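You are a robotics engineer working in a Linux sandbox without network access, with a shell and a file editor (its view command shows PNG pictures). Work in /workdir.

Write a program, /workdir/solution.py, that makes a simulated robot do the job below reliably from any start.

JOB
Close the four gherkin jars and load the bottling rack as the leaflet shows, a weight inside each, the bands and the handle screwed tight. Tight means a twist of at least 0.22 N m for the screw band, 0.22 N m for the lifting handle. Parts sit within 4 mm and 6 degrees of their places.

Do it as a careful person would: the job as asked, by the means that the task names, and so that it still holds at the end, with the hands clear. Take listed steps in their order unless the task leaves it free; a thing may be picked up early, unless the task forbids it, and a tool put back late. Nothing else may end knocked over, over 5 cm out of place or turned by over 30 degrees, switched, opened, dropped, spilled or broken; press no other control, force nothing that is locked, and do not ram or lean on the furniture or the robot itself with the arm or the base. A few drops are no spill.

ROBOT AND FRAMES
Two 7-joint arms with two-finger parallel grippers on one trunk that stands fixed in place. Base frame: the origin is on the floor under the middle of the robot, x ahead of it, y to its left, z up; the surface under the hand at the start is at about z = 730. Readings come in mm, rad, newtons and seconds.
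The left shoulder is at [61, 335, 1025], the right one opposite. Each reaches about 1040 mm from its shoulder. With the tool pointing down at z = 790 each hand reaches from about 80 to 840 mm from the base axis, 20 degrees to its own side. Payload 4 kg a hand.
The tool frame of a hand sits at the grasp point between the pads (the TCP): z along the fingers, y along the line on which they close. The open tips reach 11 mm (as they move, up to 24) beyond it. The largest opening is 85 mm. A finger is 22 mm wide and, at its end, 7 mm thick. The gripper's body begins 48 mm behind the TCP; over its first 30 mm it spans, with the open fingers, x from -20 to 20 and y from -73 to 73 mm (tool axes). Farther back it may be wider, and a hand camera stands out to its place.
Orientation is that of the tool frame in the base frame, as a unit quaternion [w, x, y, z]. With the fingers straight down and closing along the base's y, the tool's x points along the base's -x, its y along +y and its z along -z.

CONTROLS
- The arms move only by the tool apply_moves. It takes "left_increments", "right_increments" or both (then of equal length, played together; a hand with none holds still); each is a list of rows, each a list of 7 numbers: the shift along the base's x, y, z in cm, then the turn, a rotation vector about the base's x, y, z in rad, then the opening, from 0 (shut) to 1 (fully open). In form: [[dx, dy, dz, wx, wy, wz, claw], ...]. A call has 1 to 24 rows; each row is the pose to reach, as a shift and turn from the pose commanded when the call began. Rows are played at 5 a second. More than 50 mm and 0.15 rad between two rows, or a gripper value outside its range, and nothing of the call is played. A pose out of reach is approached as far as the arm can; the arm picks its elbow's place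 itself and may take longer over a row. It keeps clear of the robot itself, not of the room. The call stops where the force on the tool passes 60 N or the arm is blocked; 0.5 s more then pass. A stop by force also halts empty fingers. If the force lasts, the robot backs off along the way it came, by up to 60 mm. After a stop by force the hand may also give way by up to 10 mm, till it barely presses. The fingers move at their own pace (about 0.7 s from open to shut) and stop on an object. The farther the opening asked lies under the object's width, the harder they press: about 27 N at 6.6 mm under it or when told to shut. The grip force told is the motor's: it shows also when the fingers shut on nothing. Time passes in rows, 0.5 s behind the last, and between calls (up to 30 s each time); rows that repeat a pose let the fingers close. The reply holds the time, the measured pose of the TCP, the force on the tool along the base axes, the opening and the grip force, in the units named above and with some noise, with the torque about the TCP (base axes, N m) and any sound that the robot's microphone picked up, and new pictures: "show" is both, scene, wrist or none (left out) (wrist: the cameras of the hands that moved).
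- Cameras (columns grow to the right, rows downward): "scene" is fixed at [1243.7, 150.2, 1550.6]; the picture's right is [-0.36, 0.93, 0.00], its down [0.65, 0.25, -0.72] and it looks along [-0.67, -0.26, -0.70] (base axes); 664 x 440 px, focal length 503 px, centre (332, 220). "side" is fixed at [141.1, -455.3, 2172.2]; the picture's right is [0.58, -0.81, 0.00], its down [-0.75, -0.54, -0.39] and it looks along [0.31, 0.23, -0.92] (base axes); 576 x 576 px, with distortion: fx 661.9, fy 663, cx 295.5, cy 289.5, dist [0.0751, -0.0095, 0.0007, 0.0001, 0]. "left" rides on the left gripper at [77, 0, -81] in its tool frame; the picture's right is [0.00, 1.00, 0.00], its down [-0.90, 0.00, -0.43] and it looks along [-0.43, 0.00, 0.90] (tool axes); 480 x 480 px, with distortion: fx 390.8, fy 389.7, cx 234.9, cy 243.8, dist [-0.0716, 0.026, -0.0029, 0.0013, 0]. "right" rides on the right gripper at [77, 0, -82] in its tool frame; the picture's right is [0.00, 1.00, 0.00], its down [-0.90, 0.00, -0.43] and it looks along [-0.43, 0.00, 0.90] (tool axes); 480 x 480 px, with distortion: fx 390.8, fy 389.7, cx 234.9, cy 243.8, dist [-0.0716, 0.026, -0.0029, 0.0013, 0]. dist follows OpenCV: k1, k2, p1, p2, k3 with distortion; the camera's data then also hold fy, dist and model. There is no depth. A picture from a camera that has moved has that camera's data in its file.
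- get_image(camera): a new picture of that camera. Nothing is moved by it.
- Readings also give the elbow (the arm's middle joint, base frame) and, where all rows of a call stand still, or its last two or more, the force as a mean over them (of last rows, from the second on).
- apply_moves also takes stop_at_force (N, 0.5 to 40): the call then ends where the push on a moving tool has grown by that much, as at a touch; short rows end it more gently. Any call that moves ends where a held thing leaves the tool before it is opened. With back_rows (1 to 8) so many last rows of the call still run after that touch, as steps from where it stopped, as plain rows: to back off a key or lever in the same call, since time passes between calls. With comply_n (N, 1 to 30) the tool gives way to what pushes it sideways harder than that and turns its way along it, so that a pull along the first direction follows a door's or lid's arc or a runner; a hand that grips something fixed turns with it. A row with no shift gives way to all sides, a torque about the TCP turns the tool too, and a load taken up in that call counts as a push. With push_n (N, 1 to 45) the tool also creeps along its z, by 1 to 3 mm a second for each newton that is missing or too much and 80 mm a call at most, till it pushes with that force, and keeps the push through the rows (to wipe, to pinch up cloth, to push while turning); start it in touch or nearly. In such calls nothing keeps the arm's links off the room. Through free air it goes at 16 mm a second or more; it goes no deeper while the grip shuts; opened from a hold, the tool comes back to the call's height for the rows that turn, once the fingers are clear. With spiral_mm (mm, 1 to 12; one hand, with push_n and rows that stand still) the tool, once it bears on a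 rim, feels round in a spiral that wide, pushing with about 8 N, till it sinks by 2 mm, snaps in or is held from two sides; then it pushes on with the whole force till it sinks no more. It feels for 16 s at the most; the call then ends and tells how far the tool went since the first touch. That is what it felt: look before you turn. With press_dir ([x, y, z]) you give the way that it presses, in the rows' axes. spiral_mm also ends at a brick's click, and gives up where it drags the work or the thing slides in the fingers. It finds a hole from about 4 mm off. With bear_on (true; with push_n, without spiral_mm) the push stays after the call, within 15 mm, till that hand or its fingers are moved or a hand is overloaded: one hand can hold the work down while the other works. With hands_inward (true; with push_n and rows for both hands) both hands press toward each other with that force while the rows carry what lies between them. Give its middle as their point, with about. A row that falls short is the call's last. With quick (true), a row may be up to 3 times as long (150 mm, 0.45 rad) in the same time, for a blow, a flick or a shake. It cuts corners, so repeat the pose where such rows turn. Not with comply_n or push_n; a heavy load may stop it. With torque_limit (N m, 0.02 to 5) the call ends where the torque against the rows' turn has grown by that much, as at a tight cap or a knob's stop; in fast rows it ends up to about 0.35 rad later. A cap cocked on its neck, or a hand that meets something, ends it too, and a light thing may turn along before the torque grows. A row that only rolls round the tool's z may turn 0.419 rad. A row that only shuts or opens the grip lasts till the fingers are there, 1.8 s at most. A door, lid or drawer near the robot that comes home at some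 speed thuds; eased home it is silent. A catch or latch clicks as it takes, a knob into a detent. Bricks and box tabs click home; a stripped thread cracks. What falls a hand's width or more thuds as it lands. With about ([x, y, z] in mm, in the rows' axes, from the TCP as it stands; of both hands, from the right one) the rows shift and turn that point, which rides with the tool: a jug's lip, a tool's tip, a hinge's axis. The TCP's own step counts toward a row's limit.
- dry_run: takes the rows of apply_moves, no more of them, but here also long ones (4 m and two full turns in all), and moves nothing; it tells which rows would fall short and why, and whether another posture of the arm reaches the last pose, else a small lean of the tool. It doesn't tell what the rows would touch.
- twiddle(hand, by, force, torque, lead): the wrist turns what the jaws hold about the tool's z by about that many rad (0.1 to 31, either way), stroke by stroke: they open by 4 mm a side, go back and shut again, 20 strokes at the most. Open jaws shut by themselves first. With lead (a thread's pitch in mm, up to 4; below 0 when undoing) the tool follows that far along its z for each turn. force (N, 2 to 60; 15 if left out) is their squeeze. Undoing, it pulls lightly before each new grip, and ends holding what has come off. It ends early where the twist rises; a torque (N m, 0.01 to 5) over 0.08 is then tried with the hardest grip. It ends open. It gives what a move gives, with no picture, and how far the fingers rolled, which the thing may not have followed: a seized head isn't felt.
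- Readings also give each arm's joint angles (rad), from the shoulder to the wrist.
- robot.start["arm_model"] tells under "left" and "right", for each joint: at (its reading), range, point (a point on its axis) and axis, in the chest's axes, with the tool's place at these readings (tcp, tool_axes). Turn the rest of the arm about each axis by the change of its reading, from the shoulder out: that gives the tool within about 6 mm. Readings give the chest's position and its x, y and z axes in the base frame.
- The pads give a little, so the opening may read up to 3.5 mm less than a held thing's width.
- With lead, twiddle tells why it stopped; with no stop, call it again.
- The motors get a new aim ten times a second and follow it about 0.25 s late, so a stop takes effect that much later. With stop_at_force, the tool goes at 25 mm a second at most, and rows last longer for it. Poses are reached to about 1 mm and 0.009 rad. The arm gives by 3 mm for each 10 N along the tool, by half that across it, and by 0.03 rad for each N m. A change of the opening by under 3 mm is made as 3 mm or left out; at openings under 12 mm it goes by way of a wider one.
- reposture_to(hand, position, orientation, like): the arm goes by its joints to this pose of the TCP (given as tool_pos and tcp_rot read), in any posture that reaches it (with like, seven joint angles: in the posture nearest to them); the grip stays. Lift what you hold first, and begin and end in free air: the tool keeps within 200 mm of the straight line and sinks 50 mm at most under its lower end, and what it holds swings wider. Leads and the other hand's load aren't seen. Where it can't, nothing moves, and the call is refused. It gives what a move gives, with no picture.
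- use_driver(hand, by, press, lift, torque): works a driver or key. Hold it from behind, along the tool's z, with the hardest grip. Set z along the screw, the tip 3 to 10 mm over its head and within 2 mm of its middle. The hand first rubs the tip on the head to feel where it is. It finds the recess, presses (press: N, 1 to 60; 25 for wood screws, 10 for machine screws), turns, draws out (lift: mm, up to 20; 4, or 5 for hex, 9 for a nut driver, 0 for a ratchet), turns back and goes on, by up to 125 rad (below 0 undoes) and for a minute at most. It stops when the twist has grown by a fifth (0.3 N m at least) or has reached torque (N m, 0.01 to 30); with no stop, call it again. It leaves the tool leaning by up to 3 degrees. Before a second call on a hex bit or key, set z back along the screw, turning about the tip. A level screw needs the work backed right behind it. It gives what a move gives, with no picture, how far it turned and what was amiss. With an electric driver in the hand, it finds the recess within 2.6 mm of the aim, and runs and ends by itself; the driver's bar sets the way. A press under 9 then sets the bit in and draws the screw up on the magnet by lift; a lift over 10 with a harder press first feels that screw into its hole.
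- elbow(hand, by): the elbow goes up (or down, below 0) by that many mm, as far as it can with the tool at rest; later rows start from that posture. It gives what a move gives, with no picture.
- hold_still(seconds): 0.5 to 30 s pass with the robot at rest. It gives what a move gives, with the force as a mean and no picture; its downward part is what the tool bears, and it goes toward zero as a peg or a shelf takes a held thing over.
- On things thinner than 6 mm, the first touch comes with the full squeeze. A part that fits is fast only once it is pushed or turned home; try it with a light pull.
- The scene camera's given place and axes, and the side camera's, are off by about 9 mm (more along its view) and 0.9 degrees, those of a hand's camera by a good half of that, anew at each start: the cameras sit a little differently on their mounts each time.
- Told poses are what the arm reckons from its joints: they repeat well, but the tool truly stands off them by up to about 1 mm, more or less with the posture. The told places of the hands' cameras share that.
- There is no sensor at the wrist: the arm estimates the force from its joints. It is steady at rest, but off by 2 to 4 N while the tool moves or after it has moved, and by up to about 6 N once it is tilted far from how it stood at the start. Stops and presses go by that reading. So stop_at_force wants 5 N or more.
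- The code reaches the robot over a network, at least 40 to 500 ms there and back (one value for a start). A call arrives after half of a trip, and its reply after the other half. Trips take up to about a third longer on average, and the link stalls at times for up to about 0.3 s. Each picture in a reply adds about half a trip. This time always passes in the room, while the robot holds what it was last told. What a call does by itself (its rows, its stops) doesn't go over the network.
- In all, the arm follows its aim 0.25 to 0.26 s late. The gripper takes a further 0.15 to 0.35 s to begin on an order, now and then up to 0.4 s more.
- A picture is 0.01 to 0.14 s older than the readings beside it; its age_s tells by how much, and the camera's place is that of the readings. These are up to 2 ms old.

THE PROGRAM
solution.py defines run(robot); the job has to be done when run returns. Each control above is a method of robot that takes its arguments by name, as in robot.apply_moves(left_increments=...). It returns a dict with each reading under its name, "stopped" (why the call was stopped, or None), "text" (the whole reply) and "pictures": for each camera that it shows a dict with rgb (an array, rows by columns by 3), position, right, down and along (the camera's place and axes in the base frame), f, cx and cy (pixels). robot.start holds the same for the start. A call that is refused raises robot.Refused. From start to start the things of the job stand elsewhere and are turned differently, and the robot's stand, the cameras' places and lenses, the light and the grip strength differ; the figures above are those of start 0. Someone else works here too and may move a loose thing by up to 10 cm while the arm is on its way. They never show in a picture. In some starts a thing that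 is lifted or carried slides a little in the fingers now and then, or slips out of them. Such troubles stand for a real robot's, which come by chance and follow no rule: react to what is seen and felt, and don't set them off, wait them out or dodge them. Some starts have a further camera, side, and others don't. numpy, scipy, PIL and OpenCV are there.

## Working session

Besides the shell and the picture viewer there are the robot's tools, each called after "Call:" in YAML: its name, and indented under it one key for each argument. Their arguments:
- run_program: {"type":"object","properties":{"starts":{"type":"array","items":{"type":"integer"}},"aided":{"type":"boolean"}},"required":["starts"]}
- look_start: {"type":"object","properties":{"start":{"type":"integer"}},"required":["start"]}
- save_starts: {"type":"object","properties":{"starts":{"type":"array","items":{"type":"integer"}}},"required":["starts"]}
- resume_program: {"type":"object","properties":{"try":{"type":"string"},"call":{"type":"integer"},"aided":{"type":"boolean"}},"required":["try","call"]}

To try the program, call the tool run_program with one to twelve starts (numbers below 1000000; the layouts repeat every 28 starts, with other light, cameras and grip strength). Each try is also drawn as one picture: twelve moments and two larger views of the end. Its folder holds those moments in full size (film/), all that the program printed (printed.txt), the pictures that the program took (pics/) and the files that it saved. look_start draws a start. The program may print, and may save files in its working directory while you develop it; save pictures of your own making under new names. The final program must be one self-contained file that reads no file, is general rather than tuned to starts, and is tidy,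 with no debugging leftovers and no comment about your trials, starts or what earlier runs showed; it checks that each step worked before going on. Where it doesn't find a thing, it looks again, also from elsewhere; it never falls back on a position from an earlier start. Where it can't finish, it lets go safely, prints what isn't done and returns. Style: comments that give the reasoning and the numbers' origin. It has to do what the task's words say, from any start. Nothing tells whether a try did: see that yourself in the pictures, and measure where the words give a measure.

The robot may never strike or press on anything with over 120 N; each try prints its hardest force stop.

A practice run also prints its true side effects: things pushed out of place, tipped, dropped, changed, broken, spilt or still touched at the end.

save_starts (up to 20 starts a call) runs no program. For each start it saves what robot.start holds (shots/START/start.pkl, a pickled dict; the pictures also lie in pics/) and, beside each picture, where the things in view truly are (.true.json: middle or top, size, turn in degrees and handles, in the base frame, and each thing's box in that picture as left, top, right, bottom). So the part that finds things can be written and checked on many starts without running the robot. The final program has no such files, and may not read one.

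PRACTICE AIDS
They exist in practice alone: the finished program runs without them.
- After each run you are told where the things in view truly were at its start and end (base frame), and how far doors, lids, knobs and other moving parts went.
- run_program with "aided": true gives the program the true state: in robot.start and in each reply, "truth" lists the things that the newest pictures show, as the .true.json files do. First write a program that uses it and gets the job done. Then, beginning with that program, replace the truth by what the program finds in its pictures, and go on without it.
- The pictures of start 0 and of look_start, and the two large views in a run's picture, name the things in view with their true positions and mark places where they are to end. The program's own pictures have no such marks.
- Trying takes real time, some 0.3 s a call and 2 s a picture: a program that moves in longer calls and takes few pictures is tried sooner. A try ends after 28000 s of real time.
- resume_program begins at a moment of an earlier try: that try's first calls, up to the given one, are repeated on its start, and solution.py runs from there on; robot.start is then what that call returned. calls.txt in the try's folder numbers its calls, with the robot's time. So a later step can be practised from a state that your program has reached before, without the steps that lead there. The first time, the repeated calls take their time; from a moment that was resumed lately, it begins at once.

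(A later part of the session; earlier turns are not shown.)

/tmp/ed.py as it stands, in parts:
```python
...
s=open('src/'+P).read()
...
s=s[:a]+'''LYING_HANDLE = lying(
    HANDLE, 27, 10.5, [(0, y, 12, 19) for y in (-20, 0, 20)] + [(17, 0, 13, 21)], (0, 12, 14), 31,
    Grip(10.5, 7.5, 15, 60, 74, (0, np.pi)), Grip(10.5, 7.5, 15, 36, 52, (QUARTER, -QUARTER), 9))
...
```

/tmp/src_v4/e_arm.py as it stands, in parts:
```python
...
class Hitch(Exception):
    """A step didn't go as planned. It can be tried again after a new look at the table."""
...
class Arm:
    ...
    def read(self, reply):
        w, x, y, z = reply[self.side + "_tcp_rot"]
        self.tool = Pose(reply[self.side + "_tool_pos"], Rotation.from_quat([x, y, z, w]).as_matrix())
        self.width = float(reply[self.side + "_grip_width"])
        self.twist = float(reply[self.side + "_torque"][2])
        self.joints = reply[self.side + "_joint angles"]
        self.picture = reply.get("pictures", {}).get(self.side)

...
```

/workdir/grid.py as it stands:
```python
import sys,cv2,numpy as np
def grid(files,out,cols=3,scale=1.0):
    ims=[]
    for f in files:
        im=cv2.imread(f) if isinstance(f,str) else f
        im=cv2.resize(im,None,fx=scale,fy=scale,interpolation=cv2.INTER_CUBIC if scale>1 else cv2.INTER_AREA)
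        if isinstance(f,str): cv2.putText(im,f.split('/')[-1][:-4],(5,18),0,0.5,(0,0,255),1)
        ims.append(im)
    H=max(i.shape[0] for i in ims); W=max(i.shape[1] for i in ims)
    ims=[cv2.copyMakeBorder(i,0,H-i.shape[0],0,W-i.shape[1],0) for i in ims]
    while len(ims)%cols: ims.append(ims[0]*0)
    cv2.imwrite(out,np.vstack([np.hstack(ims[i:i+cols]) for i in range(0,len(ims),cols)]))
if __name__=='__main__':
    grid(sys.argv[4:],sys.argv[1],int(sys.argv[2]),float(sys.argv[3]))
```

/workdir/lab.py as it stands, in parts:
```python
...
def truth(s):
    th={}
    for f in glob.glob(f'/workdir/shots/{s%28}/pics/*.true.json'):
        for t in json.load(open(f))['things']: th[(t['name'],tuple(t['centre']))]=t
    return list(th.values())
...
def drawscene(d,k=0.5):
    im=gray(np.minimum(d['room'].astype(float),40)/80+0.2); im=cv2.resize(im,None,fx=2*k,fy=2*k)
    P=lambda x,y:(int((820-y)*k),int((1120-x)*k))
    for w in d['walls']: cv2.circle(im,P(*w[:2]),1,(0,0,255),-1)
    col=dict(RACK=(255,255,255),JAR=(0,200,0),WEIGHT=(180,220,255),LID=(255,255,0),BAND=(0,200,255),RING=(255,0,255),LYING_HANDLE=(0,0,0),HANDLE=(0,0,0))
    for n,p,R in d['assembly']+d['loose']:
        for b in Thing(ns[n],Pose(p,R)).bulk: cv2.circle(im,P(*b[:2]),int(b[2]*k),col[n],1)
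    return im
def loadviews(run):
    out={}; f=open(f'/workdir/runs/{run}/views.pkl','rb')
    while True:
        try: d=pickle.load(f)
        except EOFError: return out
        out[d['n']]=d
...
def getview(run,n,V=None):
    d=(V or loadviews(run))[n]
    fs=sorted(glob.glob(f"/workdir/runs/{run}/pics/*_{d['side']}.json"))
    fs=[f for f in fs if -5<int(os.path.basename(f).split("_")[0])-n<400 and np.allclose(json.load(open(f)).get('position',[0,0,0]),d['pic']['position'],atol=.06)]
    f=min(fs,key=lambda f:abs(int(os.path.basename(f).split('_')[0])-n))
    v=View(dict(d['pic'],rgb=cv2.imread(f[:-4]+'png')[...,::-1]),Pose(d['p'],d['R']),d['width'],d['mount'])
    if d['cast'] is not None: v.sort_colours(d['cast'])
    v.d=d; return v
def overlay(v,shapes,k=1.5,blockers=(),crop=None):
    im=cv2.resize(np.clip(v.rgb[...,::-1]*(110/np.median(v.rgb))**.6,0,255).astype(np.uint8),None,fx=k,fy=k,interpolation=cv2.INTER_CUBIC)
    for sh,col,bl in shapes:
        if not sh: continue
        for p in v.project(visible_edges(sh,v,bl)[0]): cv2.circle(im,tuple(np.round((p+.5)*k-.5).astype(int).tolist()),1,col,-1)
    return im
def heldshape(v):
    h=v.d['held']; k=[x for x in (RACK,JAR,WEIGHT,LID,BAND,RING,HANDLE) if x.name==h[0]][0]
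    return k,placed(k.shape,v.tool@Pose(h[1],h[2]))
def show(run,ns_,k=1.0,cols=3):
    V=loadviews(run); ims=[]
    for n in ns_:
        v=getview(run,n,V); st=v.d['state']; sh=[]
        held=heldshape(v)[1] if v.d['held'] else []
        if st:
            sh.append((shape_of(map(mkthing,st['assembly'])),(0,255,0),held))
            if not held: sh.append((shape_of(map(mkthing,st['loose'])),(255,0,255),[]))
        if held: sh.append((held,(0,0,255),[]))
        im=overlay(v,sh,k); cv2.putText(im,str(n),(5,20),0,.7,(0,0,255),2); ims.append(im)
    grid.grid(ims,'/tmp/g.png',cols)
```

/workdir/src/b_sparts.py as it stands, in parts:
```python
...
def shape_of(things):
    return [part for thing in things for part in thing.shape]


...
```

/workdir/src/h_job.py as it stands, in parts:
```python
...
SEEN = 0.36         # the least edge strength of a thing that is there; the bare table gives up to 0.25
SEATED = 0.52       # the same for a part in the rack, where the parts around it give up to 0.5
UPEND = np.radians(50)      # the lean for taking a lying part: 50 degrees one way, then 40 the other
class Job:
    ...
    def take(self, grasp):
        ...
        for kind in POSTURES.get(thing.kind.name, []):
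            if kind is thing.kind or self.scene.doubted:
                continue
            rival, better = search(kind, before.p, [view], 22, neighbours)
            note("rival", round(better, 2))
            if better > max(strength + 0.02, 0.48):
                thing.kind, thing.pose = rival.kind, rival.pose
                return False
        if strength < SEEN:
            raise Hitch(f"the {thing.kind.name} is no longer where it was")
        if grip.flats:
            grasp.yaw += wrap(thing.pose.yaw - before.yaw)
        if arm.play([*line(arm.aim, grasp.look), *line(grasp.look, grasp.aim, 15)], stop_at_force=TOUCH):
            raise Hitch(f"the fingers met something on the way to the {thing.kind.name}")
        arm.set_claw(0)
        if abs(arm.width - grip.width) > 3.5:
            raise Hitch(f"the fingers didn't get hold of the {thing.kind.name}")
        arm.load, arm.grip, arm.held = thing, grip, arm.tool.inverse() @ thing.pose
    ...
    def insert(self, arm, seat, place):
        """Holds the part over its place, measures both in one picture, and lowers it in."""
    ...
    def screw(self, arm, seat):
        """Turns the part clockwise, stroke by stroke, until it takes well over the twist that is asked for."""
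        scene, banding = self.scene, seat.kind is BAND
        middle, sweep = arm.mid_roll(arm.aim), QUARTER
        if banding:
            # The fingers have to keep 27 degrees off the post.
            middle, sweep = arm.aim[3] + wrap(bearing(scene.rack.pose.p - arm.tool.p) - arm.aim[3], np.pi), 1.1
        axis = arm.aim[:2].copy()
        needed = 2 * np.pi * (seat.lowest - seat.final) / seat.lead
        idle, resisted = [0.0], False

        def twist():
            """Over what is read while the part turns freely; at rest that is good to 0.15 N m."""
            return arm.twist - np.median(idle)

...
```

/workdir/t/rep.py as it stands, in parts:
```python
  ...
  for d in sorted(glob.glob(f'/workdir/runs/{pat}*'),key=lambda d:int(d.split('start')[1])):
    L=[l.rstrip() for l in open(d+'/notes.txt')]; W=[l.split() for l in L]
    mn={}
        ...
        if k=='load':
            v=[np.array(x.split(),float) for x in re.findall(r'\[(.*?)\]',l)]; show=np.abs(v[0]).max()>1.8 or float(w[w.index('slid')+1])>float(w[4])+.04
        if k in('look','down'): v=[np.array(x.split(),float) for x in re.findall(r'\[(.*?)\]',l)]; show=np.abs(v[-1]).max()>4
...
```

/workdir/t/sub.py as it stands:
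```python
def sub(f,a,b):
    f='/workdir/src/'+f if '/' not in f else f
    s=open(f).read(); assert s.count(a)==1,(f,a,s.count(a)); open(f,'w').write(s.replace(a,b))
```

```bash
cd /workdir && export PYTHONPATH=$PYTHONPATH:/workdir; python3 t/rep.py 025 | grep -v "not tight"; cat > t/ends.py <<'E'
"""ends.py 025 : last wrist picture of each try with the model laid over it, and the twists"""
from lab import *
import re
ims=[]
for d in sorted(glob.glob(f'/workdir/runs/{sys.argv[1]}*'),key=lambda d:int(d.split('start')[1])):
    run=d.split('/')[-1]; V=loadviews(run); n=max(V); v=getview(run,n,V); st=v.d['state']
    im=overlay(v,[(shape_of(map(mkthing,st['assembly'][-6:])),(0,255,0),[])],1.0); cv2.putText(im,run[9:],(5,20),0,.7,(0,0,255),2); ims.append(im)
    L=open(d+'/notes.txt').read().splitlines(); out=[]
    for i,l in enumerate(L):
        w=l.split()
        if w[2]=='stroke': turned=w[3]
        if w[2]=='tight': out.append('%s@%s'%(max(map(float,re.findall(r'\[(.*?)\]',l)[0].split())),turned))
    print(run,*out)
grid.grid(ims,'/tmp/g.png',4)
E
python3 t/ends.py 025
```

```text
== 025_start1008 {'look': 0.61, 'rack': 0.53, 'load': 0.52, 'placed': 0.43, 'down': 0.62} leans [0, 12, 24, 50]
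   32 116 rack 0.73 [-4.62 -5.21] -7.81
   124 405 load lid 0.7 [1.9 0. 0. ] -0.0 slid 0.71 [1.4 0. 0.8] False
== 025_start1013 {'look': 0.54, 'down': 0.57, 'rack': 0.54, 'load': 0.45, 'placed': 0.42} leans [0, 12, 35, 50]
   260 768 load band 0.73 [1.9 0.7 0. ] 0.0 slid 0.73 [ 1.9 0.8 -0. ] False
== 025_start1016 {'look': 0.62, 'rack': 0.56, 'load': 0.41, 'placed': 0.41, 'down': 0.57} leans [0, 12, 24, 50]
   83 276 load jar 0.41 [-3.4 1.7 0. ] 0.0 slid 0.56 [-0.2 0.6 -5.2] True
== 025_start1018 {'look': 0.55, 'rack': 0.53, 'load': 0.37, 'placed': 0.34, 'down': 0.58} leans [0, 24, 50]
== 025_start1019 {'look': 0.6, 'load': 0.52, 'rack': 0.58, 'placed': 0.42, 'down': 0.67} leans [0, 12, 50]
   276 797 slip handle 21.2 [380. -39. 748.]
   276 797 HITCH the handle has slipped
== 025_start1023 {'look': 0.44, 'rack': 0.58, 'load': 0.47, 'placed': 0.42, 'down': 0.59} leans [0, 12, 24, 50]
   66 231 slip jar 0.0 [733. 321. 785.]
   66 231 HITCH the jar has slipped
   84 297 look jar left 0.44 [765.1 188.1] [9.5 2.7] -4.0 lean 12 merit 9.3
== 025_start1024 {'look': 0.56, 'down': 0.59, 'rack': 0.53, 'load': 0.45, 'placed': 0.39} leans [0, 12, 50]
   39 118 rack 0.71 [3.52 0.36] -4.17
025_start1008 0.64@9.94 0.68@9.73 0.73@10.02 0.51@9.7 0.74@25.49
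025_start1013 0.98@9.84 0.64@9.78 0.66@9.72 1.04@9.74 0.63@25.44
025_start1016 0.57@9.71 0.66@9.86 0.81@9.72 0.63@9.71 0.67@25.3
025_start1018 0.84@9.71 0.76@9.86 1.05@9.65 0.83@9.75 0.75@26.73
025_start1019 0.64@9.83 0.48@9.71 0.74@9.46 0.76@9.63 0.63@25.4
025_start1023 0.82@9.72 0.8@9.47 1.02@9.82 0.95@9.7 0.58@25.35
025_start1024 0.7@9.69 0.48@9.88 0.51@9.91 0.62@9.98 0.56@25.32
```

View /tmp/g.png

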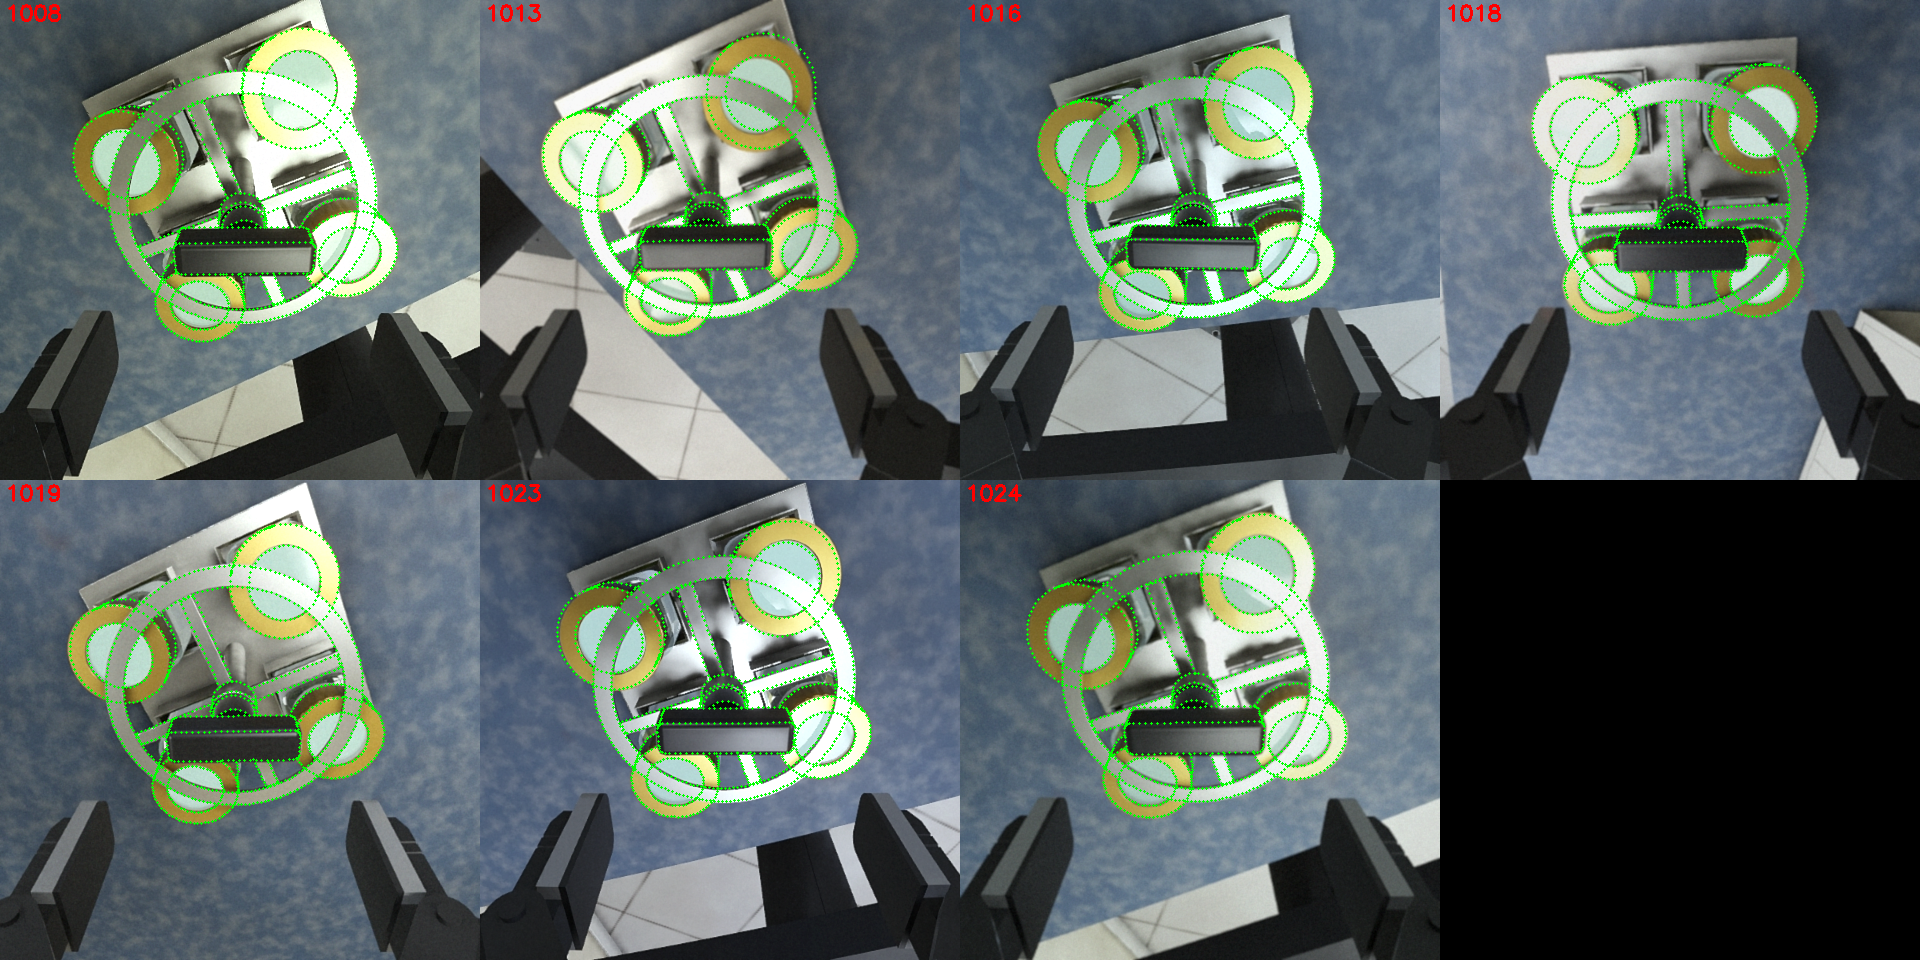

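```bash
cd /workdir && export PYTHONPATH=$PYTHONPATH:/workdir; cat runs/02[0145]_*/notes.txt | awk '$3=="load"{k=$4; if(!(k in m)||$5<m[k])m[k]=$5; n[k]++; if($5<0.45)c[k]++} END{for(k in m) print k,m[k],n[k],c[k]+0}'; grep -E "load jar|load weight|insert" runs/025_start1018/notes.txt | head -8 | sed 's/  */ /g'; awk '$1>=62 && $1<=100' runs/025_start1023/notes.txt | grep -v find | sed 's/  */ /g' | cut -c1-260; N=$(awk '$3=="load" && $5<0.38{print $1}' runs/025_start1018/notes.txt); python3 - <<E
from lab import *
V=loadviews('025_start1023'); ims=[]
for n in (84,):
    v=getview('025_start1023',n,V); ims.append(overlay(v,[(shape_of(map(mkthing,v.d['state']['loose'])),(255,0,255),[])],1.5))
v=getview('025_start1018',$N); ims.append(overlay(v,[(heldshape(v)[1],(0,0,255),[])],1.5))
grid.grid(ims,'/tmp/g.png',2)
E
```

```text
jar 0.37 103 12
weight 0.46 100 0
lid 0.55 100 0
ring 0.64 18 0
band 0.49 211 0
handle 0.45 20 0
44 145 load jar 0.5 [ 0.2 -0.3 0. ] -0.0 slid 0.51 [ 0.4 -0.3 -0.3] False
45 148 insert jar (47, 47) try 0 proud -0.1
51 165 load jar 0.47 [0.4 0.1 0. ] -0.0 slid 0.47 [ 0.6 0.2 -0.3] False
52 169 insert jar (-47, 47) try 0 proud 0.3
58 190 load jar 0.43 [-0.3 0. 0. ] 0.0 slid 0.44 [-0.1 0. -0.3] False
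59 194 insert jar (47, -47) try 0 proud 0.2
72 230 load jar 0.37 [-0.4 0.3 0. ] -0.0 slid 0.37 [ 0.2 0.3 -0.7] False
73 234 insert jar (-47, -47) try 0 proud -0.1
62 216 rack 0.67 [0.12 0.25] -0.08
62 216 green 0.55
62 216 placed jar 0.56 [0.11 0. ] in rack [ 47. -47.2] light -0.22
63 221 look jar left 0.63 [868.4 279.3] [-0.1 0.5] -2.5 lean 24 merit 5.7
63 221 rival 0.43
66 231 slip jar 0.0 [733. 321. 785.]
66 231 HITCH the jar has slipped 
83 286 scene [('rack', 571, -1), ('band', 658, -342), ('band', 656, -249), ('band', 439, -143), ('band', 668, -575), ('lid', 435, 235), ('lid', 512, 368), ('lid', 437, -37), ('lid', 501, 490), ('weight', 666, 267), ('weight', 835, -13), ('weight', 430, 327), (
84 297 look jar left 0.44 [765.1 188.1] [9.5 2.7] -4.0 lean 12 merit 9.3
84 297 rival 0.62
85 302 look jar left 0.62 [757.4 184.6] [ 0.3 -0.2] 0.1 lean 50 merit 0.5
85 302 rival 0.44
91 320 down jar 0.59 [ 0.9 -1.4] 0.5
92 325 look jar left 0.59 [620. 178.7] [-0.6 -0.1] -1.4 lean 0 merit 7.6
92 325 rival 0.4
95 336 load jar 0.47 [-0.2 0.5 0. ] -0.0 slid 0.48 [ 0.2 0.6 -0.7] False
95 336 rack 0.59 [ 0.62 -0.63] 0.59
96 340 insert jar (-47, -47) try 0 proud -0.2
98 344 rack 0.63 [0.25 0.12] -0.08
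98 344 green 0.68
98 344 placed jar 0.6 [ 0.38 -0.3 ] in rack [-46.8 -47.5] light -0.35
98 344 elbow left 0.368 [-0.9 0.6 -3.6]
99 352 look weight left 0.66 [430.6 327.2] [0.6 0.5] 0.0 lean 0 merit 10.3
```

View /tmp/g.png

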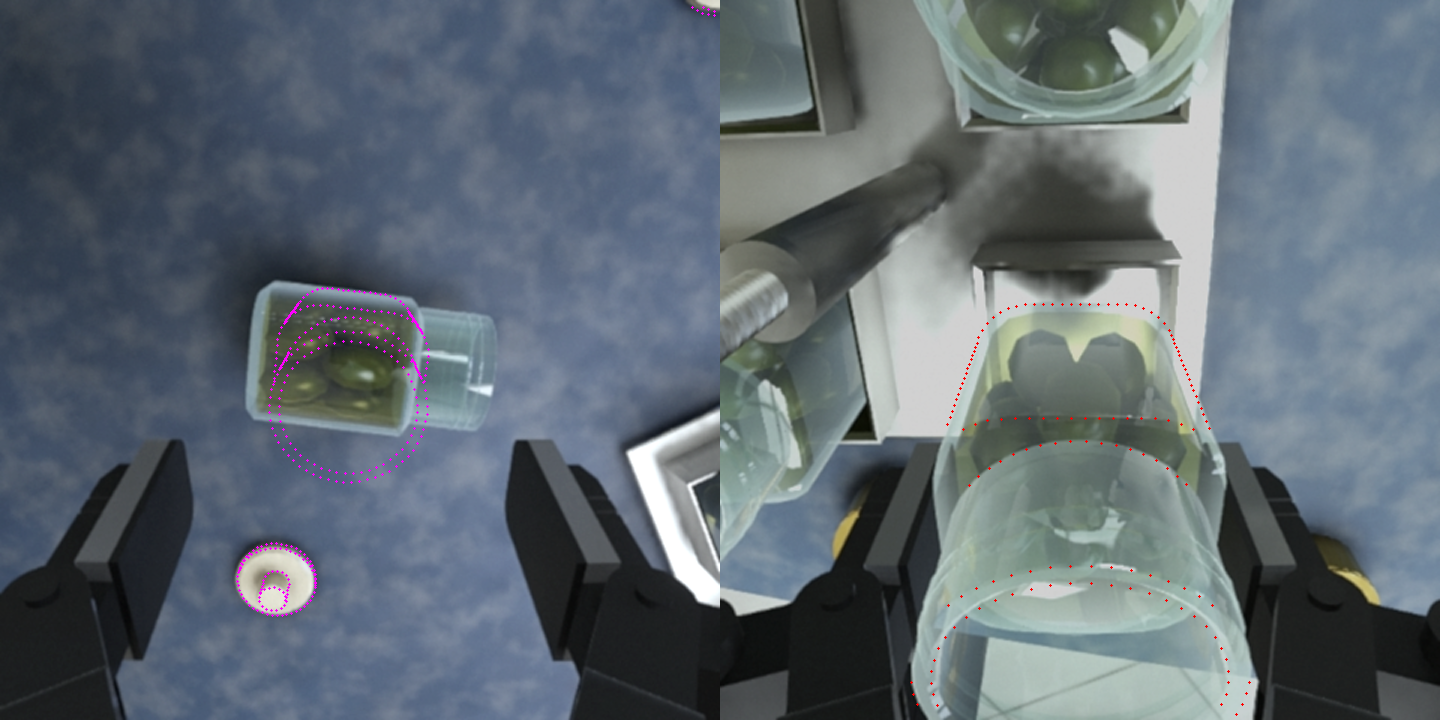

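```bash
cd /workdir && python3 - <<'E'
import sys; sys.path.insert(0,'t')
from sub import sub
sub('h_job.py','''SEATED = 0.52 ''','''HELD = 0.3          # the same for a part in the fingers, which may be glass seen against bright steel
SEATED = 0.52 ''')
sub('h_job.py','''        if strength < SEEN:
            raise Hitch(f"the {kind.name} has shifted''','''        if strength < HELD:
            raise Hitch(f"the {kind.name} has shifted''')
sub('h_job.py','''                if banding:
                    # The jar has turned along''','''                print(f"The {seat.kind.name} is tight after {scene.turned / (2 * np.pi):.1f} turns: {twist():.2f} N m.")
                if banding:
                    # The jar has turned along''')
E
python3 build.py final && python3 t/lint.py; python3 build.py; export PYTHONPATH=$PYTHONPATH:/workdir; python3 t/fake.py 1; rm -rf /tmp/src_v5; cp -r src /tmp/src_v5
```

```text
1727 lines
1781 lines
The band is tight after 2.2 turns: 0.70 N m.
The band is tight after 2.1 turns: 0.70 N m.
The band is tight after 2.1 turns: 0.70 N m.
The band is tight after 2.3 turns: 0.70 N m.
The handle is tight after 4.7 turns: 0.70 N m.
1 ok 2s rows 3124 calls 373 [800. -82.] [570.   0.] jR0* hR0* jL0* RACKR24 RACKR12 RACKR12 RACKR0 jL24* wL35* hR0* hR50*
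```

Call:
run_program:
  starts: [1009,1010,1011,1012,1029,1034,1035]

```text
start 1009: the program ran to its end; ended at 1172 s after 390 calls; force stops 0; side effects: none; picture: runs/026_start1009/film.png
truly, at the start (base frame, mm): bottling rack middle [799.0, -82.0, 799.0], turned 97.0 degrees; square gherkin jar middle [468.0, -21.0, 775.0], turned 106.0 degrees; pickle weight middle [451.0, -199.0, 740.0], turned -166.0 degrees; glass lid middle [480.0, 225.0, 736.0], turned -142.0 degrees; square gherkin jar middle [641.0, 50.0, 775.0], turned 97.0 degrees; pickle weight middle [621.0, 141.0, 740.0], turned -26.0 degrees; glass lid middle [560.0, -250.0, 736.0], turned 50.0 degrees; square gherkin jar middle [841.0, 273.0, 775.0], turned -144.0 degrees; pickle weight middle [655.0, 250.0, 740.0], turned -27.0 degrees; glass lid middle [560.0, 221.0, 736.0], turned 78.0 degrees; square gherkin jar middle [740.0, 366.0, 775.0], turned 56.0 degrees; pickle weight middle [881.0, 109.0, 740.0], turned 170.0 degrees; glass lid middle [592.0, 374.0, 736.0], turned -39.0 degrees; hold-down ring middle [470.0, -447.0, 739.0], turned -169.0 degrees; screw band middle [693.0, -289.0, 741.0], turned 72.0 degrees; screw band middle [447.0, -308.0, 741.0], turned 74.0 degrees
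truly, at the end (base frame, mm): bottling rack middle [540.0, -41.0, 799.0], turned 100.0 degrees; square gherkin jar middle [486.0, -2.0, 782.0], turned 100.0 degrees; pickle weight middle [502.0, -97.0, 809.0], turned -95.0 degrees; glass lid middle [486.0, -3.0, 827.0], turned -169.0 degrees; square gherkin jar middle [579.0, 13.0, 782.0], turned 10.0 degrees; pickle weight middle [580.0, 14.0, 809.0], turned -94.0 degrees; glass lid middle [502.0, -96.0, 827.0], turned 67.0 degrees; square gherkin jar middle [501.0, -96.0, 782.0], turned -170.0 degrees; pickle weight middle [485.0, -3.0, 809.0], turned -51.0 degrees; glass lid middle [579.0, 14.0, 827.0], turned -2.0 degrees; square gherkin jar middle [594.0, -79.0, 782.0], turned 11.0 degrees; pickle weight middle [594.0, -79.0, 809.0], turned -101.0 degrees; glass lid middle [593.0, -79.0, 827.0], turned -16.0 degrees; hold-down ring middle [540.0, -41.0, 845.0], turned -170.0 degrees; screw band middle [579.0, 13.0, 824.0], turned -164.0 degrees; screw band middle [501.0, -96.0, 824.0], turned -88.0 degrees
Setback: the rack is no longer where it was
The band is tight after 1.5 turns: 0.89 N m.
The band is tight after 1.5 turns: 0.49 N m.
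The band is tight after 1.5 turns: 0.71 N m.
The band is tight after 1.6 turns: 0.66 N m.
The handle is tight after 4.1 turns: 0.70 N m.
The rack is loaded, with the bands and the handle tight.

start 1010: the program ran to its end; ended at 1064 s after 376 calls; force stops 0; side effects: none; picture: runs/026_start1010/film.png
truly, at the start (base frame, mm): bottling rack middle [660.0, 0.0, 799.0], turned -90.0 degrees; square gherkin jar middle [723.0, 178.0, 775.0], turned -30.0 degrees; pickle weight middle [869.0, 27.0, 740.0], turned -51.0 degrees; glass lid middle [617.0, 317.0, 736.0], turned 9.0 degrees; square gherkin jar middle [699.0, 353.0, 775.0], turned 25.0 degrees; pickle weight middle [462.0, 313.0, 740.0], turned 140.0 degrees; glass lid middle [566.0, 181.0, 736.0], turned 83.0 degrees; square gherkin jar middle [596.0, 537.0, 775.0], turned -180.0 degrees; pickle weight middle [737.0, 537.0, 740.0], turned 58.0 degrees; glass lid middle [920.0, 434.0, 736.0], turned -71.0 degrees; square gherkin jar middle [569.0, 406.0, 775.0], turned 141.0 degrees; pickle weight middle [466.0, 117.0, 740.0], turned 74.0 degrees; glass lid middle [474.0, 506.0, 736.0], turned 72.0 degrees; hold-down ring middle [630.0, -394.0, 739.0], turned 94.0 degrees; screw band middle [488.0, -50.0, 741.0], turned 85.0 degrees; screw band middle [832.0, -67.0, 741.0], turned 170.0 degrees
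truly, at the end (base frame, mm): bottling rack middle [561.0, -9.0, 799.0], turned -97.0 degrees; square gherkin jar middle [509.0, -51.0, 782.0], turned -6.0 degrees; pickle weight middle [509.0, -50.0, 809.0], turned -23.0 degrees; glass lid middle [602.0, -61.0, 827.0], turned 85.0 degrees; square gherkin jar middle [602.0, -61.0, 782.0], turned 84.0 degrees; pickle weight middle [520.0, 42.0, 809.0], turned 112.0 degrees; glass lid middle [614.0, 32.0, 827.0], turned -17.0 degrees; square gherkin jar middle [520.0, 43.0, 782.0], turned 174.0 degrees; pickle weight middle [602.0, -61.0, 809.0], turned 122.0 degrees; glass lid middle [509.0, -51.0, 827.0], turned -68.0 degrees; square gherkin jar middle [614.0, 32.0, 782.0], turned -6.0 degrees; pickle weight middle [613.0, 33.0, 809.0], turned -4.0 degrees; glass lid middle [520.0, 42.0, 827.0], turned 14.0 degrees; hold-down ring middle [561.0, -9.0, 845.0], turned 83.0 degrees; screw band middle [509.0, -51.0, 824.0], turned -79.0 degrees; screw band middle [520.0, 43.0, 824.0], turned -132.0 degrees
The band is tight after 1.5 turns: 0.83 N m.
The band is tight after 1.5 turns: 0.61 N m.
The band is tight after 1.6 turns: 0.68 N m.
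The band is tight after 1.5 turns: 0.61 N m.
The handle is tight after 4.1 turns: 0.56 N m.
The rack is loaded, with the bands and the handle tight.

start 1011: the program ran to its end; ended at 1069 s after 396 calls; force stops 0; side effects: none; picture: runs/026_start1011/film.png
truly, at the start (base frame, mm): bottling rack middle [669.0, -116.0, 799.0], turned -94.0 degrees; square gherkin jar middle [841.0, -85.0, 775.0], turned -5.0 degrees; pickle weight middle [694.0, 62.0, 740.0], turned 0.0 degrees; glass lid middle [511.0, -150.0, 736.0], turned -52.0 degrees; square gherkin jar middle [535.0, 63.0, 775.0], turned 128.0 degrees; pickle weight middle [459.0, 122.0, 740.0], turned -177.0 degrees; glass lid middle [511.0, -61.0, 736.0], turned -66.0 degrees; square gherkin jar middle [933.0, 165.0, 775.0], turned 129.0 degrees; pickle weight middle [760.0, 54.0, 740.0], turned -56.0 degrees; glass lid middle [603.0, 269.0, 736.0], turned -13.0 degrees; square gherkin jar middle [663.0, 160.0, 775.0], turned -34.0 degrees; pickle weight middle [498.0, 246.0, 740.0], turned 144.0 degrees; glass lid middle [731.0, 396.0, 736.0], turned -92.0 degrees; hold-down ring middle [533.0, -494.0, 739.0], turned -8.0 degrees; screw band middle [738.0, -297.0, 741.0], turned -28.0 degrees; screw band middle [705.0, -414.0, 741.0], turned 115.0 degrees
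truly, at the end (base frame, mm): bottling rack middle [551.0, -31.0, 799.0], turned -95.0 degrees; square gherkin jar middle [595.0, -82.0, 782.0], turned 86.0 degrees; pickle weight middle [593.0, -83.0, 809.0], turned 102.0 degrees; glass lid middle [501.0, -75.0, 827.0], turned 4.0 degrees; square gherkin jar middle [508.0, 19.0, 782.0], turned 175.0 degrees; pickle weight middle [604.0, 12.0, 809.0], turned 101.0 degrees; glass lid middle [603.0, 11.0, 827.0], turned -151.0 degrees; square gherkin jar middle [501.0, -75.0, 782.0], turned 176.0 degrees; pickle weight middle [501.0, -74.0, 809.0], turned -25.0 degrees; glass lid middle [509.0, 18.0, 827.0], turned -38.0 degrees; square gherkin jar middle [602.0, 11.0, 782.0], turned -94.0 degrees; glass lid middle [594.0, -82.0, 827.0], turned -17.0 degrees; hold-down ring middle [552.0, -32.0, 845.0], turned -4.0 degrees; screw band middle [508.0, 19.0, 824.0], turned 154.0 degrees; screw band middle [501.0, -75.0, 824.0], turned -29.0 degrees; screw band middle [595.0, -82.0, 824.0], turned 110.0 degrees
Setback: the band is no longer where it was
The band is tight after 1.5 turns: 0.72 N m.
The band is tight after 1.5 turns: 0.65 N m.
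The band is tight after 1.5 turns: 0.72 N m.
The band is tight after 1.6 turns: 0.90 N m.
The handle is tight after 4.0 turns: 0.91 N m.
The rack is loaded, with the bands and the handle tight.

start 1012: the program ran to its end; ended at 981 s after 363 calls; force stops 0; side effects: none; picture: runs/026_start1012/film.png
truly, at the start (base frame, mm): bottling rack middle [766.0, 14.0, 799.0], turned -172.0 degrees; square gherkin jar middle [736.0, 260.0, 775.0], turned 27.0 degrees; pickle weight middle [687.0, 161.0, 740.0], turned -95.0 degrees; glass lid middle [608.0, 197.0, 736.0], turned 12.0 degrees; square gherkin jar middle [618.0, 536.0, 775.0], turned -123.0 degrees; pickle weight middle [759.0, 173.0, 740.0], turned 57.0 degrees; glass lid middle [577.0, 442.0, 736.0], turned 170.0 degrees; square gherkin jar middle [531.0, 295.0, 775.0], turned -65.0 degrees; pickle weight middle [452.0, 197.0, 740.0], turned 179.0 degrees; glass lid middle [664.0, 370.0, 736.0], turned 44.0 degrees; square gherkin jar middle [489.0, 470.0, 775.0], turned 132.0 degrees; pickle weight middle [882.0, 339.0, 740.0], turned 136.0 degrees; glass lid middle [534.0, 40.0, 736.0], turned -60.0 degrees; hold-down ring middle [491.0, -312.0, 739.0], turned 86.0 degrees; screw band middle [523.0, -178.0, 741.0], turned -55.0 degrees; screw band middle [659.0, -194.0, 741.0], turned -67.0 degrees
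truly, at the end (base frame, mm): bottling rack middle [572.0, 1.0, 799.0], turned -171.0 degrees; square gherkin jar middle [532.0, -53.0, 782.0], turned 8.0 degrees; pickle weight middle [610.0, 54.0, 809.0], turned -175.0 degrees; glass lid middle [517.0, 40.0, 827.0], turned -7.0 degrees; square gherkin jar middle [625.0, -39.0, 782.0], turned -172.0 degrees; pickle weight middle [624.0, -39.0, 809.0], turned 147.0 degrees; glass lid middle [611.0, 55.0, 827.0], turned 59.0 degrees; square gherkin jar middle [610.0, 55.0, 782.0], turned -170.0 degrees; pickle weight middle [516.0, 40.0, 809.0], turned 172.0 degrees; glass lid middle [625.0, -39.0, 827.0], turned 61.0 degrees; square gherkin jar middle [518.0, 40.0, 782.0], turned 99.0 degrees; pickle weight middle [531.0, -54.0, 809.0], turned 166.0 degrees; glass lid middle [532.0, -54.0, 827.0], turned -91.0 degrees; hold-down ring middle [572.0, 1.0, 845.0], turned 99.0 degrees; screw band middle [532.0, -53.0, 824.0], turned -178.0 degrees; screw band middle [610.0, 55.0, 824.0], turned 85.0 degrees
The band is tight after 1.6 turns: 0.83 N m.
The band is tight after 1.5 turns: 0.86 N m.
The band is tight after 1.5 turns: 0.48 N m.
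The band is tight after 1.5 turns: 0.68 N m.
The handle is tight after 4.0 turns: 0.55 N m.
The rack is loaded, with the bands and the handle tight.

start 1029: the program ran to its end; ended at 1564 s after 561 calls; force stops 0; side effects: none; picture: runs/026_start1029/film.png
truly, at the start (base frame, mm): bottling rack middle [604.0, -151.0, 799.0], turned -91.0 degrees; square gherkin jar middle [762.0, 28.0, 775.0], turned 14.0 degrees; pickle weight middle [426.0, 47.0, 740.0], turned -14.0 degrees; glass lid middle [435.0, -69.0, 736.0], turned 40.0 degrees; square gherkin jar middle [690.0, 120.0, 775.0], turned -8.0 degrees; pickle weight middle [645.0, -11.0, 740.0], turned 42.0 degrees; glass lid middle [528.0, 127.0, 736.0], turned -71.0 degrees; square gherkin jar middle [521.0, -15.0, 775.0], turned 83.0 degrees; pickle weight middle [729.0, 212.0, 740.0], turned 71.0 degrees; glass lid middle [755.0, 322.0, 736.0], turned -60.0 degrees; square gherkin jar middle [636.0, 285.0, 775.0], turned 8.0 degrees; pickle weight middle [536.0, 249.0, 740.0], turned -108.0 degrees; glass lid middle [434.0, 235.0, 736.0], turned -74.0 degrees; hold-down ring middle [450.0, -422.0, 739.0], turned -84.0 degrees; screw band middle [811.0, -85.0, 741.0], turned 144.0 degrees; screw band middle [592.0, -340.0, 741.0], turned -84.0 degrees
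truly, at the end (base frame, mm): bottling rack middle [481.0, -110.0, 799.0], turned -91.0 degrees; square gherkin jar middle [433.0, -155.0, 782.0], turned 0.0 degrees; pickle weight middle [435.0, -61.0, 809.0], turned -26.0 degrees; glass lid middle [432.0, -156.0, 827.0], turned 69.0 degrees; square gherkin jar middle [528.0, -156.0, 782.0], turned -1.0 degrees; pickle weight middle [431.0, -156.0, 809.0], turned 96.0 degrees; glass lid middle [528.0, -63.0, 827.0], turned -156.0 degrees; square gherkin jar middle [527.0, -63.0, 782.0], turned 89.0 degrees; pickle weight middle [528.0, -158.0, 809.0], turned 143.0 degrees; glass lid middle [528.0, -156.0, 827.0], turned -49.0 degrees; square gherkin jar middle [435.0, -63.0, 782.0], turned 0.0 degrees; pickle weight middle [528.0, -63.0, 809.0], turned 151.0 degrees; glass lid middle [434.0, -63.0, 827.0], turned -110.0 degrees; hold-down ring middle [481.0, -110.0, 845.0], turned 0.0 degrees; screw band middle [435.0, -63.0, 824.0], turned -73.0 degrees; screw band middle [528.0, -156.0, 824.0], turned 98.0 degrees
The band is tight after 1.5 turns: 0.99 N m.
The band is tight after 1.6 turns: 0.63 N m.
The band is tight after 1.6 turns: 0.89 N m.
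The band is tight after 1.5 turns: 0.82 N m.
Setback: no ring is found
Setback: the fingers met something on the way to the ring
Setback: the fingers met something on the way to the ring
Setback: no handle is found
Setback: no handle is found
Setback: no handle is found
Setback: no handle is found
Setback: no handle is found
Not done: 1 x handle

start 1034: the program ran to its end; ended at 965 s after 367 calls; force stops 0; side effects: none; picture: runs/026_start1034/film.png
truly, at the start (base frame, mm): bottling rack middle [657.0, -62.0, 799.0], turned -84.0 degrees; square gherkin jar middle [596.0, 113.0, 775.0], turned -25.0 degrees; pickle weight middle [653.0, 289.0, 740.0], turned 179.0 degrees; glass lid middle [484.0, 9.0, 736.0], turned 12.0 degrees; square gherkin jar middle [572.0, 228.0, 775.0], turned 116.0 degrees; pickle weight middle [498.0, 140.0, 740.0], turned -55.0 degrees; glass lid middle [475.0, 335.0, 736.0], turned 106.0 degrees; square gherkin jar middle [681.0, 490.0, 775.0], turned 56.0 degrees; pickle weight middle [530.0, 415.0, 740.0], turned 101.0 degrees; glass lid middle [654.0, 203.0, 736.0], turned -90.0 degrees; square gherkin jar middle [709.0, 83.0, 775.0], turned 90.0 degrees; pickle weight middle [746.0, 221.0, 740.0], turned -130.0 degrees; glass lid middle [474.0, 236.0, 736.0], turned 23.0 degrees; hold-down ring middle [536.0, -342.0, 739.0], turned 99.0 degrees; screw band middle [754.0, -220.0, 741.0], turned -96.0 degrees; screw band middle [671.0, -278.0, 741.0], turned -87.0 degrees
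truly, at the end (base frame, mm): bottling rack middle [531.0, -50.0, 799.0], turned -84.0 degrees; square gherkin jar middle [572.0, 3.0, 782.0], turned -174.0 degrees; pickle weight middle [582.0, -93.0, 809.0], turned -113.0 degrees; glass lid middle [488.0, -102.0, 827.0], turned 85.0 degrees; square gherkin jar middle [480.0, -9.0, 782.0], turned 97.0 degrees; pickle weight middle [479.0, -9.0, 809.0], turned -74.0 degrees; glass lid middle [480.0, -9.0, 827.0], turned 66.0 degrees; square gherkin jar middle [489.0, -101.0, 782.0], turned 7.0 degrees; pickle weight middle [570.0, 3.0, 809.0], turned -15.0 degrees; glass lid middle [583.0, -91.0, 827.0], turned -62.0 degrees; square gherkin jar middle [583.0, -92.0, 782.0], turned 96.0 degrees; pickle weight middle [490.0, -102.0, 809.0], turned -97.0 degrees; glass lid middle [571.0, 3.0, 827.0], turned -67.0 degrees; hold-down ring middle [531.0, -50.0, 845.0], turned 96.0 degrees; screw band middle [572.0, 3.0, 824.0], turned 111.0 degrees; screw band middle [583.0, -92.0, 824.0], turned 99.0 degrees
The band is tight after 1.6 turns: 0.93 N m.
The band is tight after 1.5 turns: 0.97 N m.
The band is tight after 1.6 turns: 0.82 N m.
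The band is tight after 1.6 turns: 0.84 N m.
The handle is tight after 4.0 turns: 0.70 N m.
The rack is loaded, with the bands and the handle tight.

start 1035: the program ran to its end; ended at 975 s after 361 calls; force stops 0; side effects: none; picture: runs/026_start1035/film.png
truly, at the start (base frame, mm): bottling rack middle [668.0, -37.0, 799.0], turned 180.0 degrees; square gherkin jar middle [654.0, 237.0, 775.0], turned 4.0 degrees; pickle weight middle [468.0, -40.0, 740.0], turned -85.0 degrees; glass lid middle [452.0, 198.0, 736.0], turned 135.0 degrees; square gherkin jar middle [762.0, 110.0, 775.0], turned 24.0 degrees; pickle weight middle [451.0, 36.0, 740.0], turned 4.0 degrees; glass lid middle [559.0, 181.0, 736.0], turned 17.0 degrees; square gherkin jar middle [517.0, 470.0, 775.0], turned 45.0 degrees; pickle weight middle [534.0, 385.0, 740.0], turned -121.0 degrees; glass lid middle [843.0, 204.0, 736.0], turned 163.0 degrees; square gherkin jar middle [489.0, 307.0, 775.0], turned 1.0 degrees; pickle weight middle [406.0, 313.0, 740.0], turned 103.0 degrees; glass lid middle [646.0, 332.0, 736.0], turned -94.0 degrees; hold-down ring middle [470.0, -375.0, 739.0], turned -89.0 degrees; screw band middle [476.0, -192.0, 741.0], turned -172.0 degrees; screw band middle [575.0, -220.0, 741.0], turned -169.0 degrees
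truly, at the end (base frame, mm): bottling rack middle [571.0, 0.0, 799.0], turned 176.0 degrees; square gherkin jar middle [615.0, -51.0, 782.0], turned -5.0 degrees; pickle weight middle [614.0, -52.0, 809.0], turned 41.0 degrees; glass lid middle [528.0, 50.0, 827.0], turned 127.0 degrees; square gherkin jar middle [520.0, -44.0, 782.0], turned -3.0 degrees; pickle weight middle [519.0, -45.0, 809.0], turned 50.0 degrees; glass lid middle [622.0, 43.0, 827.0], turned -86.0 degrees; square gherkin jar middle [621.0, 43.0, 782.0], turned -94.0 degrees; pickle weight middle [620.0, 43.0, 809.0], turned 113.0 degrees; glass lid middle [520.0, -45.0, 827.0], turned -173.0 degrees; square gherkin jar middle [528.0, 50.0, 782.0], turned -4.0 degrees; pickle weight middle [528.0, 50.0, 809.0], turned 70.0 degrees; glass lid middle [615.0, -51.0, 827.0], turned -19.0 degrees; hold-down ring middle [571.0, 1.0, 845.0], turned -95.0 degrees; screw band middle [520.0, -44.0, 824.0], turned 62.0 degrees; screw band middle [615.0, -51.0, 824.0], turned -4.0 degrees
The band is tight after 1.5 turns: 0.62 N m.
The band is tight after 1.6 turns: 0.82 N m.
The band is tight after 1.6 turns: 0.86 N m.
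The band is tight after 1.6 turns: 0.63 N m.
The handle is tight after 4.0 turns: 0.71 N m.
The rack is loaded, with the bands and the handle tight.
```

```bash
cd /workdir; export PYTHONPATH=$PYTHONPATH:/workdir; grep -E "find (ring|handle)|HITCH|look ring|scene" runs/026_start1029/notes.txt | sed 's/  */ /g' | sed -E "s/\('(jar|lid|weight)', [-0-9]+, [-0-9]+\),? ?//g" | cut -c1-210 | head -50; echo; grep -E "weight" runs/026_start1011/notes.txt | grep -v scene | sed 's/  */ /g' | cut -c1-130; python3 - <<'E'
from lab import *
print([(t['name'],t['centre'],t.get('turn')) for t in truth(1029) if 'handle' in t['name'] or 'ring' in t['name'] or 'band' in t['name']])
E
```

```text
24 73 find ring False [0.29, 0.1, 0.07, 0.07, 0.05]
24 73 find handle True [0.62, 0.14, 0.14, 0.14, 0.12]
38 124 find ring False [0.29, 0.1, 0.07, 0.07, 0.06]
38 124 find handle True [0.61, 0.15, 0.15, 0.14, 0.13]
38 124 scene [('rack', 605, -150), ('band', 810, -84), ('band', 592, -339), ('band', 614, -473), ('band', 636, -692), ('handle', 424, -200)] cpu 24
307 811 HITCH no ring is found 
324 857 find ring False [0.33, 0.08, 0.06, 0.05]
324 857 find handle True [0.17, 0.17, 0.16, 0.15, 0.14]
324 857 find handle False [0.24, 0.22, 0.21, 0.21, 0.18]
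338 906 find ring False [0.31, 0.07, 0.06, 0.06, 0.05]
338 906 find handle True [0.18, 0.17, 0.16, 0.16, 0.13]
338 906 find handle False [0.24, 0.23, 0.22, 0.22, 0.2]
338 906 scene [('rack', 481, -109), ('ring', 450, -423)] cpu 50
339 918 look ring right 0.72 [ 450.1 -422.1] [-0.3 0.5] 0.2 lean 0 merit 10.6
340 921 HITCH the fingers met something on the way to the ring 
357 970 find ring False [0.27, 0.07, 0.07, 0.04, 0.04]
357 970 find handle True [0.48, 0.16, 0.16, 0.16, 0.14]
371 1017 find ring False [0.31, 0.11, 0.08, 0.04, 0.04]
371 1017 find handle True [0.17, 0.17, 0.15, 0.14, 0.14]
371 1017 find handle False [0.24, 0.21, 0.2, 0.19, 0.17]
371 1017 scene [('rack', 481, -109), ('ring', 450, -423)] cpu 66
372 1030 look ring right 0.73 [ 449.6 -422.3] [-0.3 0.5] 0.0 lean 0 merit 13.2
373 1033 HITCH the fingers met something on the way to the ring 
390 1080 find ring False [0.24, 0.05, 0.05, 0.05, 0.05]
390 1080 find handle True [0.48, 0.17, 0.14, 0.12, 0.12]
404 1130 find ring False [0.45, 0.13, 0.08, 0.06, 0.04]
404 1130 find handle True [0.16, 0.16, 0.15, 0.14, 0.14]
404 1130 find handle False [0.21, 0.21, 0.21, 0.2, 0.19]
404 1130 scene [('rack', 481, -109), ('ring', 449, -423)] cpu 83
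405 1144 look ring right 0.65 [ 448.7 -423.2] [-0.5 0.3] -0.2 lean 0 merit 14.5
411 1160 HITCH no handle is found 
428 1208 find handle True [0.22, 0.18, 0.16, 0.15, 0.1]
428 1208 find handle False [0.24, 0.22, 0.21, 0.2, 0.2]
442 1255 find handle True [0.18, 0.18, 0.17, 0.15, 0.14]
442 1255 find handle False [0.24, 0.22, 0.22, 0.21, 0.2]
442 1255 scene [('rack', 481, -109)] cpu 99
442 1255 HITCH no handle is found 
459 1309 find handle True [0.17, 0.16, 0.16, 0.15, 0.14]
459 1309 find handle False [0.23, 0.2, 0.2, 0.18, 0.18]
473 1356 find handle True [0.18, 0.17, 0.17, 0.15, 0.12]
473 1356 find handle False [0.24, 0.21, 0.2, 0.18, 0.16]
473 1356 scene [('rack', 482, -109)] cpu 111
473 1356 HITCH no handle is found 
490 1408 find handle True [0.17, 0.16, 0.16, 0.15, 0.14]
490 1408 find handle False [0.22, 0.21, 0.21, 0.2, 0.19]
504 1457 find handle True [0.17, 0.16, 0.15, 0.15, 0.14]
504 1457 find handle False [0.23, 0.22, 0.21, 0.21, 0.14]
504 1457 scene [('rack', 481, -109)] cpu 124
504 1457 HITCH no handle is found 
521 1508 find handle True [0.18, 0.16, 0.15, 0.15, 0.12]

24 72 find weight False [0.7, 0.69, 0.67, 0.65, 0.21, 0.17, 0.16, 0.13]
110 326 look weight left 0.67 [497.7 246. ] [ 0.4 -0.3] 0.0 lean 0 merit 9.5
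113 334 load weight 0.6 [-0.1 0.3 0. ] 0.0 slid 0.61 [ 0.3 0.3 -0.9] False
114 337 insert weight (-47, 47) try 0 proud -1.0
116 339 placed weight 0.45 [ 0.21 -0.09] in rack [-46.2 46.7] light 0.5
117 342 look weight left 0.67 [458.3 121.5] [ 0. -0.4] 0.0 lean 0 merit 9.3
120 350 load weight 0.62 [-1. 1.3 0. ] 0.0 slid 0.62 [-0.5 1.3 -0.8] False
121 353 insert weight (47, 47) try 0 proud -0.6
123 356 placed weight 0.45 [-0.16 0. ] in rack [47.4 47.9] light 0.55
124 360 look weight left 0.68 [692.8 62. ] [ 0.6 -0.9] 0.0 lean 0 merit 7.1
127 370 load weight 0.62 [-0.3 -0.7 0. ] -0.0 slid 0.62 [-0.2 -0.6 0. ] False
128 373 insert weight (47, -47) try 0 proud 0.4
130 376 placed weight 0.46 [-0.47 0.05] in rack [ 46.2 -47. ] light 0.55
132 382 look weight left 0.69 [758.7 53.7] [-0.6 0.4] 0.0 lean 12 merit 6.4
138 393 down weight 0.68 [2.3 6.9] 0.0
139 395 look weight left 0.68 [682.3 126.9] [0. 0.] 0.0 lean 0 merit 7.3
142 404 load weight 0.51 [0.3 0.9 0. ] 0.0 slid 0.51 [0. 0.9 0.4] False
143 406 insert weight (-47, -47) try 0 proud -0.4
145 409 placed weight 0.5 [-0.56 0.73] in rack [-47. -46.8] light 0.44
[('hold-down ring', [450.0, -422.0, 739.0], None), ('screw band', [811.0, -85.0, 741.0], None), ('screw band', [592.0, -340.0, 741.0], None)]
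```

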